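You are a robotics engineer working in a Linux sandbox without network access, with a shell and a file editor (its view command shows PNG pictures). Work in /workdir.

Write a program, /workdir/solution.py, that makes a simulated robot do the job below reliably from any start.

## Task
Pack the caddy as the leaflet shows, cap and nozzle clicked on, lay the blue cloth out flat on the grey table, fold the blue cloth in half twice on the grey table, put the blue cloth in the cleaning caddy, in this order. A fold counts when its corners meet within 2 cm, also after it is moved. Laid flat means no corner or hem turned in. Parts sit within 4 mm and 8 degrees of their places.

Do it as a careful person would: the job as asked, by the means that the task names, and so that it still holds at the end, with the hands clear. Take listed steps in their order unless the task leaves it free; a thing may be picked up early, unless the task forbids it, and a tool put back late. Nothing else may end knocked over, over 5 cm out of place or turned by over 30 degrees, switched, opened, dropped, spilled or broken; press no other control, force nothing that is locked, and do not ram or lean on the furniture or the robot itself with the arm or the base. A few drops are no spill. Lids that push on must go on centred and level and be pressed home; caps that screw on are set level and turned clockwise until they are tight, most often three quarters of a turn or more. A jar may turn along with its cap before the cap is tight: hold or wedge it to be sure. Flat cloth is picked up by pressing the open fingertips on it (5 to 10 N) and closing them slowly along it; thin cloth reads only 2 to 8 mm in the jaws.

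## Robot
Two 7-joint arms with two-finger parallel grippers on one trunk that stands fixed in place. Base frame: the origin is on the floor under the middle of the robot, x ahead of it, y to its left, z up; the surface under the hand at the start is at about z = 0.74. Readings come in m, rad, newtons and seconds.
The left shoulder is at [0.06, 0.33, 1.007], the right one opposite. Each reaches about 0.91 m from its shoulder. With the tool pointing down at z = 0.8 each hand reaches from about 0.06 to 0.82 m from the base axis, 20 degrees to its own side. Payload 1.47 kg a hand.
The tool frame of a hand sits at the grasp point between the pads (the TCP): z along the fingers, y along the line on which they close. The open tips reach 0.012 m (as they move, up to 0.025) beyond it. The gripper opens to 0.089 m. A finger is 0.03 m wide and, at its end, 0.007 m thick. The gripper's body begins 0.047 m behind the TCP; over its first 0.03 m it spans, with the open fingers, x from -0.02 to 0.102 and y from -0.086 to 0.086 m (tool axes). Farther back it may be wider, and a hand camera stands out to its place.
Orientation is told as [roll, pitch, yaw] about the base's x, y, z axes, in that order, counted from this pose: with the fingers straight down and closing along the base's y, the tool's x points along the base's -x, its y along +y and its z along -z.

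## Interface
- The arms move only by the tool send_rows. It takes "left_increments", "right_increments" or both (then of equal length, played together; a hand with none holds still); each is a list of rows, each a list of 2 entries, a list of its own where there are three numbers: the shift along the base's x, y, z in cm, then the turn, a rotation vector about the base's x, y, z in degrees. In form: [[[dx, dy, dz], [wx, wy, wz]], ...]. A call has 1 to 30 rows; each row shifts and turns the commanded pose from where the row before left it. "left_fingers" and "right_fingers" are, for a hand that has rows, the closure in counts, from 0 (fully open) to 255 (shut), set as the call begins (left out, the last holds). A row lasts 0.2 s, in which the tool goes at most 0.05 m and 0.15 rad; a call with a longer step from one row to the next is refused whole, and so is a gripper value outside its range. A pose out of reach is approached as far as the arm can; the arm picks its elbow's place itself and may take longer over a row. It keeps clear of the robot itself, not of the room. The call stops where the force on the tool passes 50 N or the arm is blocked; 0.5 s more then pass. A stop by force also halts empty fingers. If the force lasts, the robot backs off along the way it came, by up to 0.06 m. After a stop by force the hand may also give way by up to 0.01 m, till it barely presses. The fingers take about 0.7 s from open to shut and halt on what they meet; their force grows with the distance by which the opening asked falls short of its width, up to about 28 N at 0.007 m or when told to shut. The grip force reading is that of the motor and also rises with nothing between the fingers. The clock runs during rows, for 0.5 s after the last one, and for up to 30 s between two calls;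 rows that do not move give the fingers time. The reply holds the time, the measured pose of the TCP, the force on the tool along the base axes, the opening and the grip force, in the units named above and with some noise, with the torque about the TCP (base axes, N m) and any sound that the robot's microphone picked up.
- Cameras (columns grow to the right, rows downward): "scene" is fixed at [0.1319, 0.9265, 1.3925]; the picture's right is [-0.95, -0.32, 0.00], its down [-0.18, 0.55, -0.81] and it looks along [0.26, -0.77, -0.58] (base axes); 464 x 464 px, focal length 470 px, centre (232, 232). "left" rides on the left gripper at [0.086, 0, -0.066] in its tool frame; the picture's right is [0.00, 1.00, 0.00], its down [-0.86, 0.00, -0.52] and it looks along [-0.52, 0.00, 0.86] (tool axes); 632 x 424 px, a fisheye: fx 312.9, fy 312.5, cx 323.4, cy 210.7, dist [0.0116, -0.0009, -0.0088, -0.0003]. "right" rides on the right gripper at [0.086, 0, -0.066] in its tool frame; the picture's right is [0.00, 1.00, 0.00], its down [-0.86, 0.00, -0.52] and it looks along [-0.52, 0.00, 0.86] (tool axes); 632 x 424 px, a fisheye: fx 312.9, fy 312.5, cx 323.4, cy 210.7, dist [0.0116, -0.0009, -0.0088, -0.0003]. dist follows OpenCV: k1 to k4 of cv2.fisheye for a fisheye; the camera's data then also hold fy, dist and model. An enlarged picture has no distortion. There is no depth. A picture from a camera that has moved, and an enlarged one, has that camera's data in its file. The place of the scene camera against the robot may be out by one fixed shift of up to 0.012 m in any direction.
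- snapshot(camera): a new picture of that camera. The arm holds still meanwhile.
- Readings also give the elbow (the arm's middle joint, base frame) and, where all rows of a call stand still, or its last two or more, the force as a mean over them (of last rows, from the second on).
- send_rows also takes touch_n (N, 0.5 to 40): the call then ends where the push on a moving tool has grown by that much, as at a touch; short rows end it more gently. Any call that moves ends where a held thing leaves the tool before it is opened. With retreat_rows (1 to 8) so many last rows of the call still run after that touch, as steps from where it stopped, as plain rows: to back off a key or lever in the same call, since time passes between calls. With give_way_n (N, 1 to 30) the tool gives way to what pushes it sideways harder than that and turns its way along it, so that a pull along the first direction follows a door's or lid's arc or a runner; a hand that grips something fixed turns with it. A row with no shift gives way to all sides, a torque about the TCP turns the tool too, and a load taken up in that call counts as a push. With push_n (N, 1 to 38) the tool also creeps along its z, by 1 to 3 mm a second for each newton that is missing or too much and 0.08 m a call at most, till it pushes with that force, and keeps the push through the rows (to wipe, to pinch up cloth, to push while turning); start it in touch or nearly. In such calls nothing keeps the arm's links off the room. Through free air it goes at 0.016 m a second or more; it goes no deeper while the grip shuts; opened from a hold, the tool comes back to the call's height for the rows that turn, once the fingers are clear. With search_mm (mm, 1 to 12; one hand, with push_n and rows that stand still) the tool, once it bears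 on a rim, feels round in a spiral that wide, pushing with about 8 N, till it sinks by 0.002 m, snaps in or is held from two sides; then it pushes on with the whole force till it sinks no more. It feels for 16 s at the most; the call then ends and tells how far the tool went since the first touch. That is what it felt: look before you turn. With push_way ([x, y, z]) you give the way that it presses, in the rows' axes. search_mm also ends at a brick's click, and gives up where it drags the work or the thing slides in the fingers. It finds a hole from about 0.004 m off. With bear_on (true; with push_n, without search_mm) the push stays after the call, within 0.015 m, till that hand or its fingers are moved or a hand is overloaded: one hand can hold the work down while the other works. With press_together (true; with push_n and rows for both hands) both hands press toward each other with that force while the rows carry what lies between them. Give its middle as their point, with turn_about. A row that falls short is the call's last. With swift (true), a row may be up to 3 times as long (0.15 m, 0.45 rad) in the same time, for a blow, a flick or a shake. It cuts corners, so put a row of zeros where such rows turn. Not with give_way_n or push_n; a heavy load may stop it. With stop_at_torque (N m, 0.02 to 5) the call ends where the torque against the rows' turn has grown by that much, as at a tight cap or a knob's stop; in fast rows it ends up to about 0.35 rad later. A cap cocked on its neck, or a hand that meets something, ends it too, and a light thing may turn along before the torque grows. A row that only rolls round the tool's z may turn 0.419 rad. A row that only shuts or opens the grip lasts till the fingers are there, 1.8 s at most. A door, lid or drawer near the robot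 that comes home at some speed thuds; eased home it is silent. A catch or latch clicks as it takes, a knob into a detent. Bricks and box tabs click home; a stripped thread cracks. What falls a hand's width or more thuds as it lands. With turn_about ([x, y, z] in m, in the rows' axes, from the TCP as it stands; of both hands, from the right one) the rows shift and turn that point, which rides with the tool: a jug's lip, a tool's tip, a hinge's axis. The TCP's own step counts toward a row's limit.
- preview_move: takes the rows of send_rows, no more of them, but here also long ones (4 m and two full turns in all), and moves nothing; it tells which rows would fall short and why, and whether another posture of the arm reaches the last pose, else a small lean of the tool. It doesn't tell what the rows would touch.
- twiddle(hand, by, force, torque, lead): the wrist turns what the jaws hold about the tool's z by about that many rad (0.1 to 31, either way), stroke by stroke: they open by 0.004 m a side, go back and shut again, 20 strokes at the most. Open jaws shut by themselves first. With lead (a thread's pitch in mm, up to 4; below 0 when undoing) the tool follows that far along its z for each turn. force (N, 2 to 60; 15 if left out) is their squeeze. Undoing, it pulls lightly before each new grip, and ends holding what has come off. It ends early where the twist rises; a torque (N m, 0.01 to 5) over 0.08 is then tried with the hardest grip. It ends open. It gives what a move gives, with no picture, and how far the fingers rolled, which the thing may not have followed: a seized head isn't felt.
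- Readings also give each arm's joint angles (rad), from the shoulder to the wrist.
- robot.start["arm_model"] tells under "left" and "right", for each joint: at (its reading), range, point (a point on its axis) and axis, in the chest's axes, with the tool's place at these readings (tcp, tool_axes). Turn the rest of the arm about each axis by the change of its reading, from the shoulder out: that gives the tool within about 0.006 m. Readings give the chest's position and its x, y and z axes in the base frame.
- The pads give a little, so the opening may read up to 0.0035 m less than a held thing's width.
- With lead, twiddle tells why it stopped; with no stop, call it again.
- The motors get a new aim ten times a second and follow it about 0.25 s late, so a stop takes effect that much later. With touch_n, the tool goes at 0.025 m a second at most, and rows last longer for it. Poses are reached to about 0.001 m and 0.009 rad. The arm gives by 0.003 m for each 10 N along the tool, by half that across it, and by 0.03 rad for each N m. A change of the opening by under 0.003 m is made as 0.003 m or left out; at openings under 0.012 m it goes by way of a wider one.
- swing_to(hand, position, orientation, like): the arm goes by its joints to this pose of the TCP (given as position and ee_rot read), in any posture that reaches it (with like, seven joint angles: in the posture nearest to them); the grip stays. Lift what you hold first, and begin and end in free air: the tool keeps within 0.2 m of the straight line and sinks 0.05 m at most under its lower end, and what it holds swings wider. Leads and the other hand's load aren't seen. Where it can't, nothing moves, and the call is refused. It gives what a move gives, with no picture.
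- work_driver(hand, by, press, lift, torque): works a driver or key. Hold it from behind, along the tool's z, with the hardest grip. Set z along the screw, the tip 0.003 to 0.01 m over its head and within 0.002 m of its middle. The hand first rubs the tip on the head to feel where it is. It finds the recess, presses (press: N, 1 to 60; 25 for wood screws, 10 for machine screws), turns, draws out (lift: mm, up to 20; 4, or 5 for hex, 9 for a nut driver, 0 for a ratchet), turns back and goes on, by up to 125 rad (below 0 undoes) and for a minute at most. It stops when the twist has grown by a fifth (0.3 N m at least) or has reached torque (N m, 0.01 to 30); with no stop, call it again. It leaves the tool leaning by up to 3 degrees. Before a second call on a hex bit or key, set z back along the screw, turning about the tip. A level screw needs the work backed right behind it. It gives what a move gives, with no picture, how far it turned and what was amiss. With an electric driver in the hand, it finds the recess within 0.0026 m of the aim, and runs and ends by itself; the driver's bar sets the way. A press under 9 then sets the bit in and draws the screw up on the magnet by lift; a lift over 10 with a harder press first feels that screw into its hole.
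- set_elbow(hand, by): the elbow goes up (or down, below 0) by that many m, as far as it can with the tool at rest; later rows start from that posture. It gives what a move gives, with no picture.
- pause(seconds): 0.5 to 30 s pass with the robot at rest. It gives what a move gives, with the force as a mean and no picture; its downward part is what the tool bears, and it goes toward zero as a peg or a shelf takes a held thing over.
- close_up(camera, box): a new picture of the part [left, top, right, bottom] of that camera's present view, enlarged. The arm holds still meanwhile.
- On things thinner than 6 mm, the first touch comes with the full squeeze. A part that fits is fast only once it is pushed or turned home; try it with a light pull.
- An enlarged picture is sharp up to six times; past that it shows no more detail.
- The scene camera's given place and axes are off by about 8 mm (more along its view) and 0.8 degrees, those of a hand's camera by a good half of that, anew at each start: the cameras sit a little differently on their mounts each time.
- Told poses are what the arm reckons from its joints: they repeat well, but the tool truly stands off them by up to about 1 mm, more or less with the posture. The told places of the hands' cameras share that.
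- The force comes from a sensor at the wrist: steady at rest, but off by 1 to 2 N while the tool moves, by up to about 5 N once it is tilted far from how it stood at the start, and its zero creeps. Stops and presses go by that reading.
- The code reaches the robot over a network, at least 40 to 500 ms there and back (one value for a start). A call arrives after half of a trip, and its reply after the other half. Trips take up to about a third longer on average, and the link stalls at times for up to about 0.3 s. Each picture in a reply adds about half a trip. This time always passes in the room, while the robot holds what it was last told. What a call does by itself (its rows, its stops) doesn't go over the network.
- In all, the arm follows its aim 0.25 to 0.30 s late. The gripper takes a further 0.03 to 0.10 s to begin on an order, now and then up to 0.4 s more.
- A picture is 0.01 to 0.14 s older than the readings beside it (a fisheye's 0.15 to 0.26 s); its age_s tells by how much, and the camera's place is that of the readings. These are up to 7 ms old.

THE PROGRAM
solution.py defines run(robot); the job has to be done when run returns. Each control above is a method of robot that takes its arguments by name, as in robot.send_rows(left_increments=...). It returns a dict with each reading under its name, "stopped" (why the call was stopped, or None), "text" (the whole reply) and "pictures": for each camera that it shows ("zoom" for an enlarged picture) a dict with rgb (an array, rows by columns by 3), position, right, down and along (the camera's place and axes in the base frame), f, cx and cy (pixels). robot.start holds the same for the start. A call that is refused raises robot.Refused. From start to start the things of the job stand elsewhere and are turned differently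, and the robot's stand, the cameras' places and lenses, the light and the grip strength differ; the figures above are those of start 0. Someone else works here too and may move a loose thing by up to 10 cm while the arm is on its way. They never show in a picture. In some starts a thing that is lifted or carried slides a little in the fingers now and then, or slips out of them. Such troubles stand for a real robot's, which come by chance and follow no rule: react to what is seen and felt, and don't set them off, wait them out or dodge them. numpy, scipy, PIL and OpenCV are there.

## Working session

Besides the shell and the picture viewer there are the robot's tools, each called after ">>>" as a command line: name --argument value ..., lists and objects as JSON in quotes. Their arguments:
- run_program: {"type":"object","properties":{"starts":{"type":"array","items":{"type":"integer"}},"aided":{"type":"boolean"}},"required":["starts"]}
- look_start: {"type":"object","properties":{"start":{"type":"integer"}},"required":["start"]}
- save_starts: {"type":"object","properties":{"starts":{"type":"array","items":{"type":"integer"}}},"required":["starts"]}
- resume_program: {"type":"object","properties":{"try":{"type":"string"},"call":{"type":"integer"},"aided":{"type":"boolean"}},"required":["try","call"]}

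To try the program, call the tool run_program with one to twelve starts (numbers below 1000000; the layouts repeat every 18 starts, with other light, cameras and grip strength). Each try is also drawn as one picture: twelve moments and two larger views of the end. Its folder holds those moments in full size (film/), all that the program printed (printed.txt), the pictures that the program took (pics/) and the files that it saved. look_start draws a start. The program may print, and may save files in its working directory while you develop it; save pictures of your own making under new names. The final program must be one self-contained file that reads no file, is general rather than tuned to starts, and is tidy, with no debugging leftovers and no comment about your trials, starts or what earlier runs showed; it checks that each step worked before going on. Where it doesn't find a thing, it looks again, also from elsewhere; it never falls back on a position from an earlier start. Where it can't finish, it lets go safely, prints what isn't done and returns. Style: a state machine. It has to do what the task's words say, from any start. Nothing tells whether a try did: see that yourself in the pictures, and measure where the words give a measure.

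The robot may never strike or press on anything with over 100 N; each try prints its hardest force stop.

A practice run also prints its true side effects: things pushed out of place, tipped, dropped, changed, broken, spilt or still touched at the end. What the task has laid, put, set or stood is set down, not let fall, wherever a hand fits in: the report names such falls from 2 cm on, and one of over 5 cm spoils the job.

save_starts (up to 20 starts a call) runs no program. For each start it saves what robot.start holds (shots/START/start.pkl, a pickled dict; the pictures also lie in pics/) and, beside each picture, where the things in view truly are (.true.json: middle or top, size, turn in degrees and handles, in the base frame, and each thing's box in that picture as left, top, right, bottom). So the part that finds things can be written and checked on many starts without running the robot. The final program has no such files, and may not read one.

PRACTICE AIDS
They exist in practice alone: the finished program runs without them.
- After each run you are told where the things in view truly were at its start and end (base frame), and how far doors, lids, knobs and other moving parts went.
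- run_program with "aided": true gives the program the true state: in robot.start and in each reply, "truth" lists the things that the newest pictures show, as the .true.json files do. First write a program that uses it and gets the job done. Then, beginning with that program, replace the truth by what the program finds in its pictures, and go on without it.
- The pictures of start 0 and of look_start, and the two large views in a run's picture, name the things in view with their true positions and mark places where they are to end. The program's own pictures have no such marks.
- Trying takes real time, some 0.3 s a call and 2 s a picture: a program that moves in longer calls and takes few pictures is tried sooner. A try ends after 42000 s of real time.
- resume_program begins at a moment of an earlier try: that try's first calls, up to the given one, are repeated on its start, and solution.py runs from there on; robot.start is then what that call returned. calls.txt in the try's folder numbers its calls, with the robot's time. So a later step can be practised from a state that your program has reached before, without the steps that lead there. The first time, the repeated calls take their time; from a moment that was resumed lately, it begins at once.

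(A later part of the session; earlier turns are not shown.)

```bash
cd /workdir && cat src/d_room.py src/e_plan.py
```

```text
# ---------------------------------------------------------------- what stands in the way

CELL = 0.0025
GRID = np.dstack([*np.meshgrid(np.arange(440) * CELL - 0.1, np.arange(760) * CELL - 1.0), np.full((760, 440), TABLE)])


def to_cells(points):
    return (np.asarray(points)[..., :2] - GRID[0, 0, :2]) / CELL


def look_up(image, points):
    cells = np.clip(np.rint(to_cells(points)), 0, np.array(image.shape[::-1]) - 1).astype(int)
    return image[cells[..., 1], cells[..., 0]]


def paint(image, points, value):
    cv2.fillConvexPoly(image, cv2.convexHull(np.int32(16 * to_cells(points).reshape(-1, 2))), float(value), shift=4)
    return image


def widened(image, margin):
    width = 2 * round(margin / CELL) + 1
    shape = cv2.MORPH_ELLIPSE if width < 20 else cv2.MORPH_RECT
    return cv2.dilate(image, cv2.getStructuringElement(shape, (width, width)) if width > 3 else np.ones((3, 3)))


class Room:
    """What stands on the table, as far as it has been seen, and how high it reaches."""

    def __init__(self, shoulders):
        self.slabs, self.parts, self.packed = {}, {}, set()
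        self.cloth, self.cloth_top = np.zeros(GRID.shape[:2], bool), TABLE + 0.075
        x, y = GRID[..., 0], GRID[..., 1]
        basket, desk = 0.1 * ((x > 0.69) & (y < -0.2)), 0.2 * ((x > 0.6) & (y < -0.7))
        robot = 0.33 * ((x < 0.03) & (np.abs(y) < 0.4))
        self.fixed = np.float32(TABLE + np.max([basket, desk, robot], axis=0))
        for shoulder in shoulders:
            paint(self.fixed, shoulder + 0.07 * SPOKES, 0.92)

    def lay(self, laid):
        """Notes a slab's new place; the packed parts go along with the caddy."""
        old = self.slabs.get(laid.slab)
        for part in self.packed if laid.slab is CADDY else ():
            placed = self.parts[part]
            shift = laid.place(old.own(placed.centre)) - placed.centre
            self.parts[part] = placed.moved(shift * [1, 1, 0], turn((laid.yaw - old.yaw) * UP))
        self.slabs[laid.slab] = laid

    def doubt(self, placed):
        """How much it counts against a sighting that it is far from where the part was last seen, or from the board."""
        known = self.parts.get(placed.part, self.slabs.get(BOARD))
        return 0.0 if known is None else 0.6 * min(np.linalg.norm((placed.centre - known.centre)[:2]), 0.4) ** 1.5

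    def floors(self):
        """The height of the table and of the wooden things on it."""
        image = np.full(GRID.shape[:2], TABLE, np.float32)
        for slab, laid in self.slabs.items():
            paint(image, laid.place(slab.outline), slab.top)
            for hollow in slab.pockets + [[x, y, 0] + radius * SPOKES for x, y, radius in slab.holes]:
                paint(image, laid.place(hollow), HOLE_FLOOR)
        return image

    def supports(self, point, radius):
        """The heights that a part near that point may rest at."""
        around = point + radius * np.linspace(0, 1, 7)[:, None, None] * SPOKES
        heights = {round(float(height), 3) for height in np.unique(look_up(self.floors(), around))}
        return sorted(heights | (set(np.arange(TABLE + 0.01, self.cloth_top, 0.02)) if self.on_cloth(point) else set()))

    def on_cloth(self, point):
        return look_up(self.cloth, point + 0.03 * SPOKES).mean() > 0.45

    def bears(self, placed, within):
        """Whether there is something at the right height under the part's weight."""
        foot = placed.centre[2] - placed.part.rise(placed.axis)
        weight = placed.at(placed.part.length * (0.35 if placed.part is NOZZLE else 0.5))
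        if placed.part is BRUSH and placed.axis[2] > 0.9 and abs(foot - HOLE_FLOOR) > 0.003:
            return False
        return self.on_cloth(weight) or bool((np.abs(np.array(self.supports(weight, within)) - foot) < 0.003).any())

    def heights(self, but=(), leaflet_from=0.74, with_cloth=True):
        leaflet = TABLE + np.clip(1.4 * (GRID[..., 0] - leaflet_from), 0, 0.3) * (GRID[..., 1] < 0.27)
        inward = CELL * cv2.distanceTransform(np.uint8(self.cloth), cv2.DIST_L2, 5)
        cloth = np.minimum(TABLE + 0.004 * self.cloth + 1.5 * inward, self.cloth_top if with_cloth else TABLE)
        image = np.float32(np.max([self.floors(), self.fixed, leaflet, cloth], axis=0))
        for slab, laid in self.slabs.items():
            if slab.pegs:
                paint(image, min(laid.place(slab.pegs), key=lambda peg: peg[0]) + 0.004 * SPOKES, slab.top + 0.009)
        for rings in (placed.rings() for part, placed in self.parts.items() if part not in but):
            for pair in zip(rings, rings[1:]):
                image = np.maximum(image, paint(np.zeros_like(image), np.array(pair), np.max(pair, axis=(0, 1))[2]))
        return image

    def hides(self, view, but=None):
        """Where the packed parts stand in a picture."""
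        covers = [self.parts[part].cover(view) for part in self.packed if part is not but]
        width = 2 * round(0.002 / view.grain(view.on_level(view.size / 2, TABLE))) + 1
        return cv2.dilate(np.uint8(np.any(covers + [0 * view.fingers], axis=0)), np.ones((width, width))) > 0

    def see_cloth(self, view):
        level = GRID + 0.015 * UP
        shown = view.sample(view.fingers, level) < 0.5
        blue = np.uint8(view.sample(view.coloured("blue") & view.on_table, level) > 0.5)
        self.cloth[shown] = cv2.morphologyEx(blue, cv2.MORPH_OPEN, np.ones((3, 3)))[shown] > 0


def box_points(xs, ys, zs, spacing):
    return np.array(list(product(*(np.linspace(a, b, int(abs(b - a) / spacing) + 2) for a, b in (xs, ys, zs)))))


def hand_shape(narrow, wide):
    """Points on the fingers and on the rest of the hand, in the tool frame, over a range of openings."""
    tip, inner, outer = tip_length(narrow), narrow / 2, wide / 2
    fingers = box_points((-0.015, 0.015), (inner, outer + 0.0075), (tip - 0.04, tip), 0.009)
    rest = np.r_[box_points((-0.02, 0.02), (outer, outer + 0.042), (-0.075, tip - 0.046), 0.02),
                 box_points((-0.02, 0.102), (0.0, 0.025), (-0.09, -0.047), 0.024),
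                 box_points((-0.038, 0.038), (0.0, 0.05), (-0.15, -0.08), 0.026),
                 box_points((-0.042, 0.042), (0.0, 0.04), (-0.29, -0.17), 0.03)]
    return tuple(np.r_[points, points * [1, -1, 1]] for points in (fingers, rest))


class Obstacles:
    """Heights round the table, widened by several margins, and how far a hand keeps above them."""

    def __init__(self, heights):
        self.maps = {margin: widened(heights, margin) for margin in (0.0025, 0.008, 0.02, 0.045)}

    def above(self, points, margin):
        return (points[..., 2] - look_up(self.maps[margin], points)).min(-1)

    def clearance(self, p, R, points, margin):
        """For each pose, the least height over the obstacles of points that ride with the tool."""
        return self.above(p[:, None] + points @ R.transpose(0, 2, 1), margin)

    def arm_clearance(self, arm, q):
        """The least height over the obstacles of the forearm and of the wrist with its motors."""
        _, _, joints, axes = arm.forward(np.nan_to_num(q))
        wrist, across = joints[:, 5], 0.08 * axes[:, 5]
        ends = (joints[:, 3], wrist), (joints[:, 6] - 0.06 * axes[:, 6], wrist), (wrist - across, wrist + across)
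        return self.above(np.concatenate([np.linspace(*pair, 4, axis=1) for pair in ends], axis=1), 0.045) - 0.055


# ---------------------------------------------------------------- how to carry a part

STAND_OFF = 0.065
ENTRY = {SPRAY: 0.024, BRUSH: 0.024, BLOWER: 0.024, CAP: 0.024, NOZZLE: 0.01}
BASES = {CAP: (SPRAY, 0.083), NOZZLE: (BLOWER, 0.085)}


class Grip:
    """A way to hold a part: the angle of its top from the back of the hand towards the camera (degrees), the height
    on the part that lies between the pads, how far behind the tips and towards the camera that is (mm), and a cost."""

    def __init__(self, slant, height, depth, shift=0.0, cost=0.0):
        self.slant, self.cost = np.radians(slant), cost
        self.height, self.depth, self.shift = height / 1000, depth / 1000, shift / 1000

    def width(self, part):
        """The part's greatest width between the pads."""
        beyond = np.linspace(0, part.length, 50) - self.height
        behind = self.depth + beyond * np.cos(self.slant)
        between = (np.abs(self.shift + beyond * np.sin(self.slant)) < 0.015) & (behind > 0) & (behind < 0.038)
        return 2 * max(part.radius_at(self.height + by) for by in beyond[between])

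    def poses(self, placed):
        """Tool poses all round the part that hold it so, with the jaws closing nearly level."""
        axis = placed.axis
        first = unit(np.cross(axis, UP if abs(axis[2]) < 0.95 else heading(0)))
        turns = np.arange(24)[:, None] * np.pi / 12
        y = np.cos(turns) * first + np.sin(turns) * np.cross(axis, first)
        x = np.sin(self.slant) * axis + np.cos(self.slant) * np.cross(axis, y)
        R = np.dstack([x, y, np.cross(x, y)])
        R = R[(np.abs(y[:, 2]) < 0.3) & (R[:, 2, 2] < 0.2) & (x[:, 2] > -0.8)]
        return placed.at(self.height) - R @ [self.shift, 0, tip_length(self.width(placed.part)) - self.depth], R


GRIPS = {
    SPRAY: [Grip(0, 66, 11), Grip(40, 60, 15), Grip(70, 52, 11), Grip(90, 50, 15), Grip(-90, 50, 15)],
    BLOWER: [Grip(0, 50, 12), Grip(40, 50, 15), Grip(65, 50, 16), Grip(82.6, 50, 18), Grip(-82.6, 50, 18)],
    BRUSH: [Grip(38, 54, 12), Grip(50, 58, 14), Grip(65, 58, 14), Grip(72, 60, 4.5, cost=0.5), Grip(88, 60, 8.5),
            Grip(-88, 60, 8.5)],
    CAP: [Grip(0, 19, 11), Grip(35, 20, 7, cost=0.2), Grip(75, 19, 8.5), Grip(90, 17, 12), Grip(-90, 15, 12),
          Grip(160, 12, 9, -5), Grip(-110, 14, 7, -3), Grip(180, 13, 13), Grip(90, 28, 12, cost=0.4),
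          Grip(90, 2, 12, cost=0.4), Grip(-90, 28, 12, cost=0.4), Grip(-90, 2, 12, cost=0.4)],
    NOZZLE: [Grip(-45, 13, 4.6, -10.4), Grip(100, 12, 6.5), Grip(-100, 12, 6.5), Grip(0, 12, 8),
             Grip(100, 0, 8.5, cost=0.3), Grip(-100, 0, 8.5, cost=0.3), Grip(-60, 11, 5.9, -11.6, 0.2),
             Grip(100, 32, 3.2, cost=0.6), Grip(-100, 32, 3.2, cost=0.6)]}


@dataclass
class Hold:
    """A hand at a part: its pose, its joints, how wide it can open there, and what speaks against it."""
    p: np.ndarray
    R: np.ndarray
    q: np.ndarray
    opening: float
    cost: float


@dataclass
class Transfer:
    """One trip of a part: to its seat, or to a free spot where the other hand or another grip takes over."""
    hand: str
    grip: Grip
    pick: Hold
    place: Hold
    target: Placed
    final: bool
    cost: float


def seat_of(part, room):
    """Where the part belongs."""
    if part in BASES:
        base, height = room.parts[BASES[part][0]], BASES[part][1]
        return Placed(part, base.at(height + part.length / 2), base.axis)
    hole = room.slabs[CADDY].place([*HOLES[part][:2], 0])
    return Placed(part, at_height(hole, HOLE_FLOOR + part.length / 2), UP)


def stand_off(p, R, rise=0.0):
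    return p - STAND_OFF * R[..., 2] + rise * UP


class Planner:
    """Finds the cheapest chain of one or two trips that brings a part to its seat."""

    def __init__(self, body, room, part, failed=()):
        self.body, self.part, self.failed = body, part, failed
        self.heights = room.heights((part,), max(0.74, room.parts[part].centre[0] + 0.07))
        self.obstacles = Obstacles(self.heights)
        self.at_seat = Obstacles(room.heights(but=(part, BASES[part][0]))) if part in BASES else self.obstacles
        self.seat = seat_of(part, room)
        self.seats = {(hand, grip): self.holds(hand, grip, [self.seat], self.at_seat, ENTRY[part])[0]
                      for hand, grip in product(HANDS, GRIPS[part])}

    def holds(self, hand, grip, places, obstacles, rise=0.0):
        """For each place of the part, the ways in which that hand can hold it there."""
        poses = [grip.poses(placed) for placed in places]
        owner = np.repeat(np.arange(len(places)), [len(p) for p, _ in poses])
        p, R = (np.concatenate(column) for column in zip(*poses))
        arm, width, found = self.body.arms[hand], grip.width(self.part), [[] for _ in places]
        (fingers, rest), (wide, wide_rest) = (hand_shape(width, width + extra) for extra in (0.009, 0.02))
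        wrists, opposite = p - 0.25 * R[..., 2], self.body.arms[other(hand)].shoulder
        keep = ((np.linalg.norm(wrists - arm.shoulder, axis=1) < 0.73) & (np.hypot(*(wrists - opposite).T[:2]) > 0.25)
                & ((wrists[:, 0] > 0.17) | (np.abs(wrists[:, 1]) > 0.5)))
        p, R, owner = p[keep], R[keep], owner[keep]
        short = np.maximum(-obstacles.clearance(p, R, fingers, 0.0025), 0) / np.maximum(-R[:, 2, 2], 0.01)
        p = p - (short + 0.001 * (short > 0))[:, None] * R[..., 2]
        keep = (short < 0.55 * grip.depth - 0.001) & (obstacles.clearance(p, R, rest, 0.008) > 0.004)
        p, R, owner, short = p[keep], R[keep], owner[keep], short[keep]
        q, back = arm.postures(p, R), stand_off(p, R, rise)
        slack = np.minimum(arm.slack(q), arm.slack(arm.postures(back, R)))
        height = np.minimum(obstacles.arm_clearance(arm, q), obstacles.clearance(p, R, wide_rest, 0.02) + 0.01)
        roomy = (obstacles.clearance(p, R, wide, 0.008) > -0.0005) & (obstacles.clearance(p, R, wide_rest, 0.008) > 0)
        cost = (3 * np.clip(0.3 - slack, 0, 1) + 15 * np.clip(0.04 - height, 0, 0.04) + 0.5 * ~roomy
                + 0.2 * np.arccos(np.clip(-R[:, 2, 2], -1, 1)) + 1.5 * np.abs(R[:, 2, 1])
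                + 2.5 * np.clip(0.45 - q[:, 5], 0, 0.4) + 2 * short / grip.depth)
        for other_hand, place, turned in self.failed:
            alike = (np.linalg.norm(p - place, axis=1) < 0.03) & ((R * turned).sum((1, 2)) > 2.8)
            cost += 2.5 * alike * (other_hand == hand)
        for i in np.flatnonzero((slack > 0.03) & (obstacles.arm_clearance(arm, q) > 0)):
            found[owner[i]].append(Hold(p[i], R[i], q[i], width + (0.02 if roomy[i] else 0.009), cost[i]))
        return found

    def trip(self, hand, grip, picks, places, target, extra=0.0):
        now = self.body.joints(hand)
        trips = [Transfer(hand, grip, pick, place, target, target is self.seat, extra + grip.cost + pick.cost
                          + place.cost + 0.04 * (np.abs(pick.q - now).sum() + np.abs(pick.q - place.q).sum()))
                 for pick, place in product(picks, places)]
        return min(trips, key=lambda trip: trip.cost, default=None)

    def free_spots(self):
        """A few well spread places on the bare table between the arms, with a cost for being hemmed in."""
        x, y = GRID[..., 0], GRID[..., 1]
        room = CELL * cv2.distanceTransform(np.uint8((self.heights < TABLE + 0.002) & (x > NEAR_EDGE)), cv2.DIST_L2, 5)
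        merit = np.minimum(room, 0.1) - 0.15 * np.abs(y) - 0.2 * np.clip(x - 0.5, 0, 1)
        merit[(room < self.part.length / 2 + 0.015) | (x < NEAR_EDGE + 0.065) | (np.abs(y) > 0.3)] = -1
        spots = []
        while merit.max() > -1 and len(spots) < 10:
            cell = np.unravel_index(merit.argmax(), merit.shape)
            spots.append((GRID[cell], 6 * max(0.0, 0.09 - room[cell])))
            merit[np.linalg.norm(GRID - GRID[cell], axis=-1) < 0.06] = -1
        return spots

    def stopovers(self):
        """Ways to leave the part on the table, each with the cost of getting it from there to its seat."""
        tilts = [tilt for tilt in self.part.tilts if tilt < 3 and (tilt > 0 or self.part.radius > 0.013)]
        axes = [np.cos(tilt) * UP + np.sin(tilt) * heading(azimuth)
                for tilt in tilts for azimuth in (np.arange(12) * np.pi / 6 if tilt else (0.0,))]
        pairs = list(product(self.free_spots(), axes))
        places = [Placed(self.part, spot + self.part.rise(axis) * UP, axis) for (spot, _), axis in pairs]
        costs = np.full(len(places), np.inf)
        for (hand, grip), seats in self.seats.items():
            for i, picks in enumerate(self.holds(hand, grip, places, self.obstacles) if seats and places else ()):
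                best = [min(holds, key=lambda hold: hold.cost) for holds in (picks, seats) if holds]
                if picks:
                    onward = grip.cost + best[0].cost + best[1].cost + 0.04 * np.abs(best[0].q - best[1].q).sum()
                    costs[i] = min(costs[i], 0.6 + onward + pairs[i][0][1])
        return [(placed, cost) for placed, cost in zip(places, costs) if cost < np.inf]

    def plan(self, placed, patience):
        """The next trip for the part; the less patience is left, the more a stopover counts against it."""
        picks = {key: self.holds(*key, [placed], self.obstacles)[0] for key in self.seats}
        trips = [self.trip(*key, picks[key], self.seats[key], self.seat) for key in self.seats]
        if min((trip.cost for trip in trips if trip), default=np.inf) > 1.0:
            stopovers = self.stopovers()
            for key in (key for key in self.seats if picks[key] and stopovers):
                holds = self.holds(*key, [target for target, _ in stopovers], self.obstacles)
                trips += [self.trip(*key, picks[key], places, target, cost + 2.0 * (1 - patience))
                          for places, (target, cost) in zip(holds, stopovers)]
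        return min((trip for trip in trips if trip), key=lambda trip: trip.cost, default=None)

    def onward(self, trip, to_seat):
        """A new end for a trip whose part is in the hand already."""
        ends = [(self.seat, 0.0 if to_seat else 9.0, self.seats[trip.hand, trip.grip])]
        stopovers = self.stopovers()
        if stopovers:
            holds = self.holds(trip.hand, trip.grip, [target for target, _ in stopovers], self.obstacles)
            ends += [(*stopover, places) for stopover, places in zip(stopovers, holds)]
        here = replace(trip.pick, q=self.body.joints(trip.hand))
        trips = [self.trip(trip.hand, trip.grip, [here], places, target, cost) for target, cost, places in ends]
        return min((trip for trip in trips if trip), key=lambda trip: trip.cost, default=None)
```

```bash
cd /workdir && sed -n 1,290p src/g_pack.py
```

```text
# ---------------------------------------------------------------- moving about

class GiveUp(Exception):
    """The job can't be finished; the message says why."""


def overhead(x, y, z=1.16, lean=31):
    """The pose that has the hand's camera over that point; at the usual lean it looks straight down."""
    R = tool_axes(0.0, np.radians(lean))
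    return np.array([x, y, z]) - R @ [0.086, 0, -0.066], R


def is_low(R):
    """Whether a hand turned like that sees what is before it at a grazing angle."""
    return R[2, 2] > -0.62 or R[2, 0] < -0.3


PARKED = {hand: (np.array([0.25, 0.64 * side, 1.02]), tool_axes(0.6 * side)) for hand, side in SIDE.items()}
LOOKOUTS = [(0.42, 0.33), (0.58, 0.2), (0.34, 0.0), (0.42, -0.4), (0.58, -0.15), (0.34, 0.47), (0.52, 0.5), (0.5, -0.58)]


class Worker:
    """What every stage of the job needs: safe travel, looking round, and a count of attempts."""

    def __init__(self, robot):
        self.body = Body(robot)
        self.cameras = Cameras(self.body)
        self.room = Room([arm.shoulder for arm in self.body.arms.values()])
        self.attempts = Counter()

    def attempt(self, what, limit):
        self.attempts[what] += 1
        if self.attempts[what] > limit:
            raise GiveUp(f"could not {what}")
        return self.attempts[what]

    def route(self, hand, p, R, obstacles, load=None, headroom=0.02):
        """Poses from here to there, raised wherever the hand or its load would pass too close over something."""
        way = [self.body.pose(hand)] + self.body.way_round(hand, p, R, 12)
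        places, turns = (np.array(column) for column in zip(*way))
        points = np.concatenate(hand_shape(0.03, max(self.body.gap(hand), 0.03) if load is not None else FULL_GAP))
        points = points if load is None else np.r_[points, load]
        lifts = np.maximum(headroom - obstacles.clearance(places, turns, points, 0.02), 0)
        lifts = np.max([np.roll(np.pad(lifts, 1), by) for by in (-1, 0, 1)], axis=0)[1:-1]
        return list(zip(places + lifts[:, None] * UP, turns)) + [(p, R)]

    def change_posture(self, hand, p, R):
        """Lifts the hand well clear and swings the arm into its usual posture on the way to a pose."""
        def aloft(p, R):
            places = np.linspace(at_height(p, 1.02), [0.42, 0.25 * SIDE[hand], 1.02], 6)
            arm = self.body.arms[hand]
            return places[np.minimum(arm.slack(arm.postures(places, np.array([R] * 6))), 0.25).argmax()], R

        here, turned = self.body.pose(hand)
        if here[2] < 1.0:
            self.body.follow(self.body.through({hand: [(at_height(here, max(here[2], 0.93)), None), aloft(here, turned)]}))
        self.body.swing(hand, *aloft(p, R))

    def path_to(self, hand, p, R, obstacles, load):
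        path = self.body.rows_along(hand, self.route(hand, p, R, obstacles, load)) + [(p, R)] * 2
        if self.body.keeps_posture(hand, path):
            return path
        self.change_posture(hand, p, R)
        return self.body.rows_along(hand, self.route(hand, p, R, obstacles, load)) + [(p, R)] * 2

    def travel(self, goals, load=None, but=(), gaps=None):
        """Takes hands to poses clear of everything known, and tells whether they got there."""
        away = {hand: goal for hand, goal in goals.items() if not self.body.is_at(hand, *goal)}
        paths = {hand: [goals[hand]] * 2 for hand, gap in (gaps or {}).items() if abs(self.body.gap(hand) - gap) > 0.003}
        if away:
            obstacles = Obstacles(self.room.heights(but))
            paths |= {hand: self.path_to(hand, *goal, obstacles, load) for hand, goal in away.items()}
        if paths and self.body.follow(paths, {hand: gap for hand, gap in (gaps or {}).items() if hand in paths})["stopped"]:
            return False
        for hand, goal in goals.items():
            if not self.body.is_at(hand, *goal, 0.005) and self.body.is_at(hand, *goal, 0.03):
                self.body.move(hand, *goal)
        return all(self.body.is_at(hand, *goal, 0.005) for hand, goal in goals.items())

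    def park(self, hand):
        if not self.body.is_at(hand, *PARKED[hand], 0.03):
            self.travel({hand: PARKED[hand]}, gaps={hand: FULL_GAP})

    def look_down_on(self, x, y):
        hand = "left" if y >= 0 else "right"
        if SIDE[hand] * self.body.at(other(hand))[1] > -0.3 or abs(y) < 0.1:
            self.park(other(hand))
        self.travel({hand: overhead(x, y)}, gaps={hand: FULL_GAP})
        return self.cameras.look(hand)

    def see_slab(self, slab, view):
        """Finds the caddy or the board anew in a wide view; what is packed in the caddy moves with it."""
        rough = spot_slab(slab, view, self.room)
        laid = fit_slab(rough, view, self.room.hides(view))
        if rough.score > 0.45 and laid.score > 0.55:
            self.room.lay(laid)
        return rough.score > 0.45 and laid.score > 0.55

    def confirm_slab(self, slab, view, hidden):
        """Tells whether a view shows the caddy or the board about where it was, and notes its exact place."""
        laid = fit_slab(self.room.slabs[slab], view, self.room.hides(view) | hidden)
        if laid.score > 0.55:
            self.room.lay(laid)
        return laid.score > 0.55

    def push_board(self, side, costs, distance):
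        """Pushes against one of the board's long sides with the shut fingers of the left hand, at the best of those
        places along it."""
        board, arm, ways = self.room.slabs[BOARD], self.body.arms["left"], list(product(costs, (1, -1)))
        p = np.array([at_height(board.place([side * 0.056, along, 0]), TABLE + 0.032) for along, _ in ways])
        R = np.array([tool_axes(board.yaw + flip * np.pi / 2) for _, flip in ways])
        clear = Obstacles(self.room.heights()).clearance(p, R, np.concatenate(hand_shape(0, 0)), 0.0025) > 0
        best = np.argmax(np.minimum(arm.slack(arm.postures(p, R)), 0.3) + clear - [costs[along] for along, _ in ways])
        p, R, push = p[best], R[best], -side * heading(board.yaw)
        self.park("right")
        if not self.travel({"left": (p + 0.035 * UP, R)}, gaps={"left": 0}):
            return
        if not self.body.move("left", p, R, step=0.005, touch_n=4)["stopped"]:
            self.body.move("left", p + distance * push, R, step=0.005, touch_n=15)
        self.body.follow(self.body.through({"left": [(p, R), (p + 0.06 * UP, R)]}))

    def see_parts(self, view):
        """Notes where the loose parts are, and gives all their sightings."""
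        found = [matches[0] for matches in sightings(set(PARTS) - self.room.packed, view, self.room)]
        for placed in sorted(found, key=lambda placed: merit(placed) - self.room.doubt(placed)):
            if merit(placed) - self.room.doubt(placed) > 0.3:
                self.room.parts[placed.part] = placed
        return found


# ---------------------------------------------------------------- packing the caddy

class Packer(Worker):
    """The states that take the five parts to their places, in the leaflet's order."""

    def __init__(self, robot):
        super().__init__(robot)
        self.part = self.trip = self.held = None
        self.failed, self.false_leads, self.clicked = [], [], False

    def look_round(self):
        """Learns how the cameras sit and finds the caddy, the board, the parts and the cloth."""
        self.travel({hand: overhead(0.57, 0.22 * side) for hand, side in SIDE.items()}, gaps=dict.fromkeys(HANDS, FULL_GAP))
        far = {hand: self.cameras.calibrate(hand)[0] for hand in HANDS}
        self.travel({"left": overhead(*LOOKOUTS[0]), "right": overhead(*LOOKOUTS[3])})
        near = {hand: self.cameras.look(hand) for hand in HANDS}
        for slab, hand in ((CADDY, "right"), (BOARD, "left")):
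            any(self.see_slab(slab, view) for view in (near[hand], far[hand], far[other(hand)]))
        for view in (*near.values(), *far.values()):
            self.room.see_cloth(view)
        self.see_parts(far["left"])
        self.see_parts(near["left"])
        return self.next_part if CADDY in self.room.slabs else self.find_caddy

    def find_caddy(self):
        x, y = LOOKOUTS[(2 + self.attempt("find the caddy", 6)) % len(LOOKOUTS)]
        return self.next_part if self.see_slab(CADDY, self.look_down_on(x, y)) else self.find_caddy

    def next_part(self):
        part = next((part for part in PARTS if part not in self.room.packed), None)
        if part is not self.part:
            self.part, self.failed, self.false_leads = part, [], []
        if part is None:
            return self.after_packing
        return self.reach_for_part if part is SPRAY and part in self.room.parts else self.find_part

    def find_part(self):
        """Looks from above, first near where the part was last seen and then from elsewhere."""
        last = self.room.parts.get(self.part)
        near = np.array(LOOKOUTS[0]) if last is None else last.centre[:2]
        self.attempt(f"find the {self.part.name}", 8)

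        def promise(placed):
            return merit(placed) - 0.2 * sum(np.linalg.norm((placed.centre - lead)[:2]) < 0.02 for lead in self.false_leads)

        for x, y in sorted(LOOKOUTS, key=lambda lookout: np.linalg.norm(lookout - near)):
            view = self.look_down_on(x, y)
            self.see_slab(BOARD if y > 0 else CADDY, view)
            self.room.see_cloth(view)
            leads = [placed for placed in self.see_parts(view) if placed.part is self.part and promise(placed) > 0.33]
            if leads:
                self.room.parts[self.part] = max(
                    leads, key=lambda placed: promise(placed) - min(np.linalg.norm(placed.centre[:2] - near), 0.3))
                return self.reach_for_part
        self.false_leads = []
        return self.find_part

    def see_seated(self, view):
        """The part at its place in the caddy, if that is what the picture shows."""
        self.confirm_slab(CADDY, view, seat_of(self.part, self.room).cover(view))
        seen = fit_outline(seat_of(self.part, self.room), view, np.eye(3) / 0.003, np.eye(3)[:2] / 0.02,
                           floor=CADDY_TOP + 0.003)
        return seen if seen.score > 0.4 and self.is_seated(seen) else None

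    def see_part(self, hand, expected):
        """The exact place of the part, looked for where it should be and then in the whole view."""
        for points in (expected.rings(), None):
            view = self.cameras.look(hand, points, 0.025)
            if np.linalg.norm(expected.centre - seat_of(self.part, self.room).centre) < 0.045:
                seen = self.see_seated(view)
                if seen is not None:
                    return seen
            rivals = {self.part, CAP} if self.part is SPRAY else {self.part}
            leads = [m for m in sightings(rivals, view, self.room, expected.centre) if m[0].part is self.part]
            leads = leads[:3] + [by_edges(expected, view)] * (points is not None)
            places = [(pin_down(matches, view, self.room), matches[0].score) for matches in leads if matches]
            best, _ = max(places, key=lambda pair: pair[0].score + 1.5 * pair[1], default=(None, 0))
            if best is not None and best.score > self.part.fair_fit:
                self.see_surroundings(view, best)
                return best if points is not None else replace(best, score=0.0)
        return None

    def see_surroundings(self, view, seen):
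        """Sets right what a close view of a part shows of the board and of the other loose parts."""
        if BOARD in self.room.slabs:
            self.confirm_slab(BOARD, view, seen.cover(view))
        for part in set(self.room.parts) - self.room.packed - {seen.part}:
            if ruled_out(self.room.parts[part], view, seen):
                del self.room.parts[part]

    def plan(self):
        patience = 1 - min(self.attempts[f"move the {self.part.name} on"], 3) / 3
        return Planner(self.body, self.room, self.part, self.failed).plan(self.room.parts[self.part], patience)

    def reach_for_part(self):
        """Brings a hand before the part and has a close look; goes on when the plan still holds after it."""
        self.attempt(f"reach the {self.part.name}", 16)
        expected, trip = self.room.parts[self.part], self.plan()
        if trip is None:
            hand = "left" if expected.centre[1] > 0 else "right"
            goal = self.viewpoint(hand, expected.centre)
        else:
            hand, goal = trip.hand, (stand_off(trip.pick.p, trip.pick.R), trip.pick.R)
        self.park(other(hand))
        if not self.travel({hand: goal}, gaps={hand: FULL_GAP}) and trip is not None:
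            self.failed.append((hand, trip.pick.p, trip.pick.R))
            return self.reach_for_part
        seen = self.see_part(hand, expected)
        if seen is None:
            self.false_leads.append(expected.centre)
            self.failed += [(hand, trip.pick.p, trip.pick.R)] if trip else []
            return self.find_part
        self.room.parts[self.part] = seen
        if self.is_seated(seen):
            return self.note_packed
        self.trip = self.plan()
        if self.trip is None:
            return self.make_room if seen.score else self.reach_for_part
        pick = self.trip.pick
        ready = seen.score and self.trip.hand == hand and self.body.is_at(hand, stand_off(pick.p, pick.R), pick.R, 0.035)
        return self.grasp_part if ready else self.reach_for_part

    def viewpoint(self, hand, point):
        """An easy pose from which the hand's camera has that point near the middle of its picture."""
        arm = self.body.arms[hand]
        R = np.array([tool_axes(azimuth, lean) for azimuth in np.arange(12) * np.pi / 6 for lean in (0.15, 0.5)])
        p = at_height(point, max(point[2], TABLE + 0.03)) - 0.12 * R[..., 2]
        q = arm.postures(p, R)
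        effort = np.nan_to_num(np.abs(q - self.body.joints(hand)).sum(1))
        best = np.argmax(np.minimum(arm.slack(q), 0.4) - 0.02 * effort)
        return p[best], R[best]

    def make_room(self):
        """Pushes the board a little away from a part that lies too close to it for a finger."""
        placed, board = self.room.parts[self.part], self.room.slabs.get(BOARD)
        self.attempt(f"get at the {self.part.name}", 3)
        beside = board is not None and (np.abs(board.own(placed.centre)[:2]) < BOARD.outline[2, :2] + 0.05).all()
        if not beside or placed.centre[2] - placed.part.rise(placed.axis) > TABLE + 0.006:
            return self.find_part
        x, y, _ = board.own(placed.centre)
        places = [y + way * (placed.part.length / 2 + apart) for way, apart in product((-1, 1), (0.025, 0.05))]
        self.push_board(np.sign(x), {along: abs(along - y) + 5 * along ** 2 for along in places}, 0.026)
        return self.find_part

    def is_seated(self, placed):
        seat = seat_of(placed.part, self.room)
        return np.linalg.norm(placed.centre - seat.centre) < 0.005 and angle(placed.axis, seat.axis) < 0.12

    def holds_part(self):
        width = self.trip.grip.width(self.part)
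        return 0.7 * width < self.body.gap(self.trip.hand) < width + 0.003

    def grasp_part(self):
        hand, pick, placed = self.trip.hand, self.trip.pick, self.room.parts[self.part]
        self.attempt(f"pick up the {self.part.name}", 9)
        before = pick.p - 0.03 * pick.R[:, 2]
        self.body.follow(self.body.through({hand: [(stand_off(pick.p, pick.R), pick.R), (before, None)]}, 0.015),
                         {hand: pick.opening})
```

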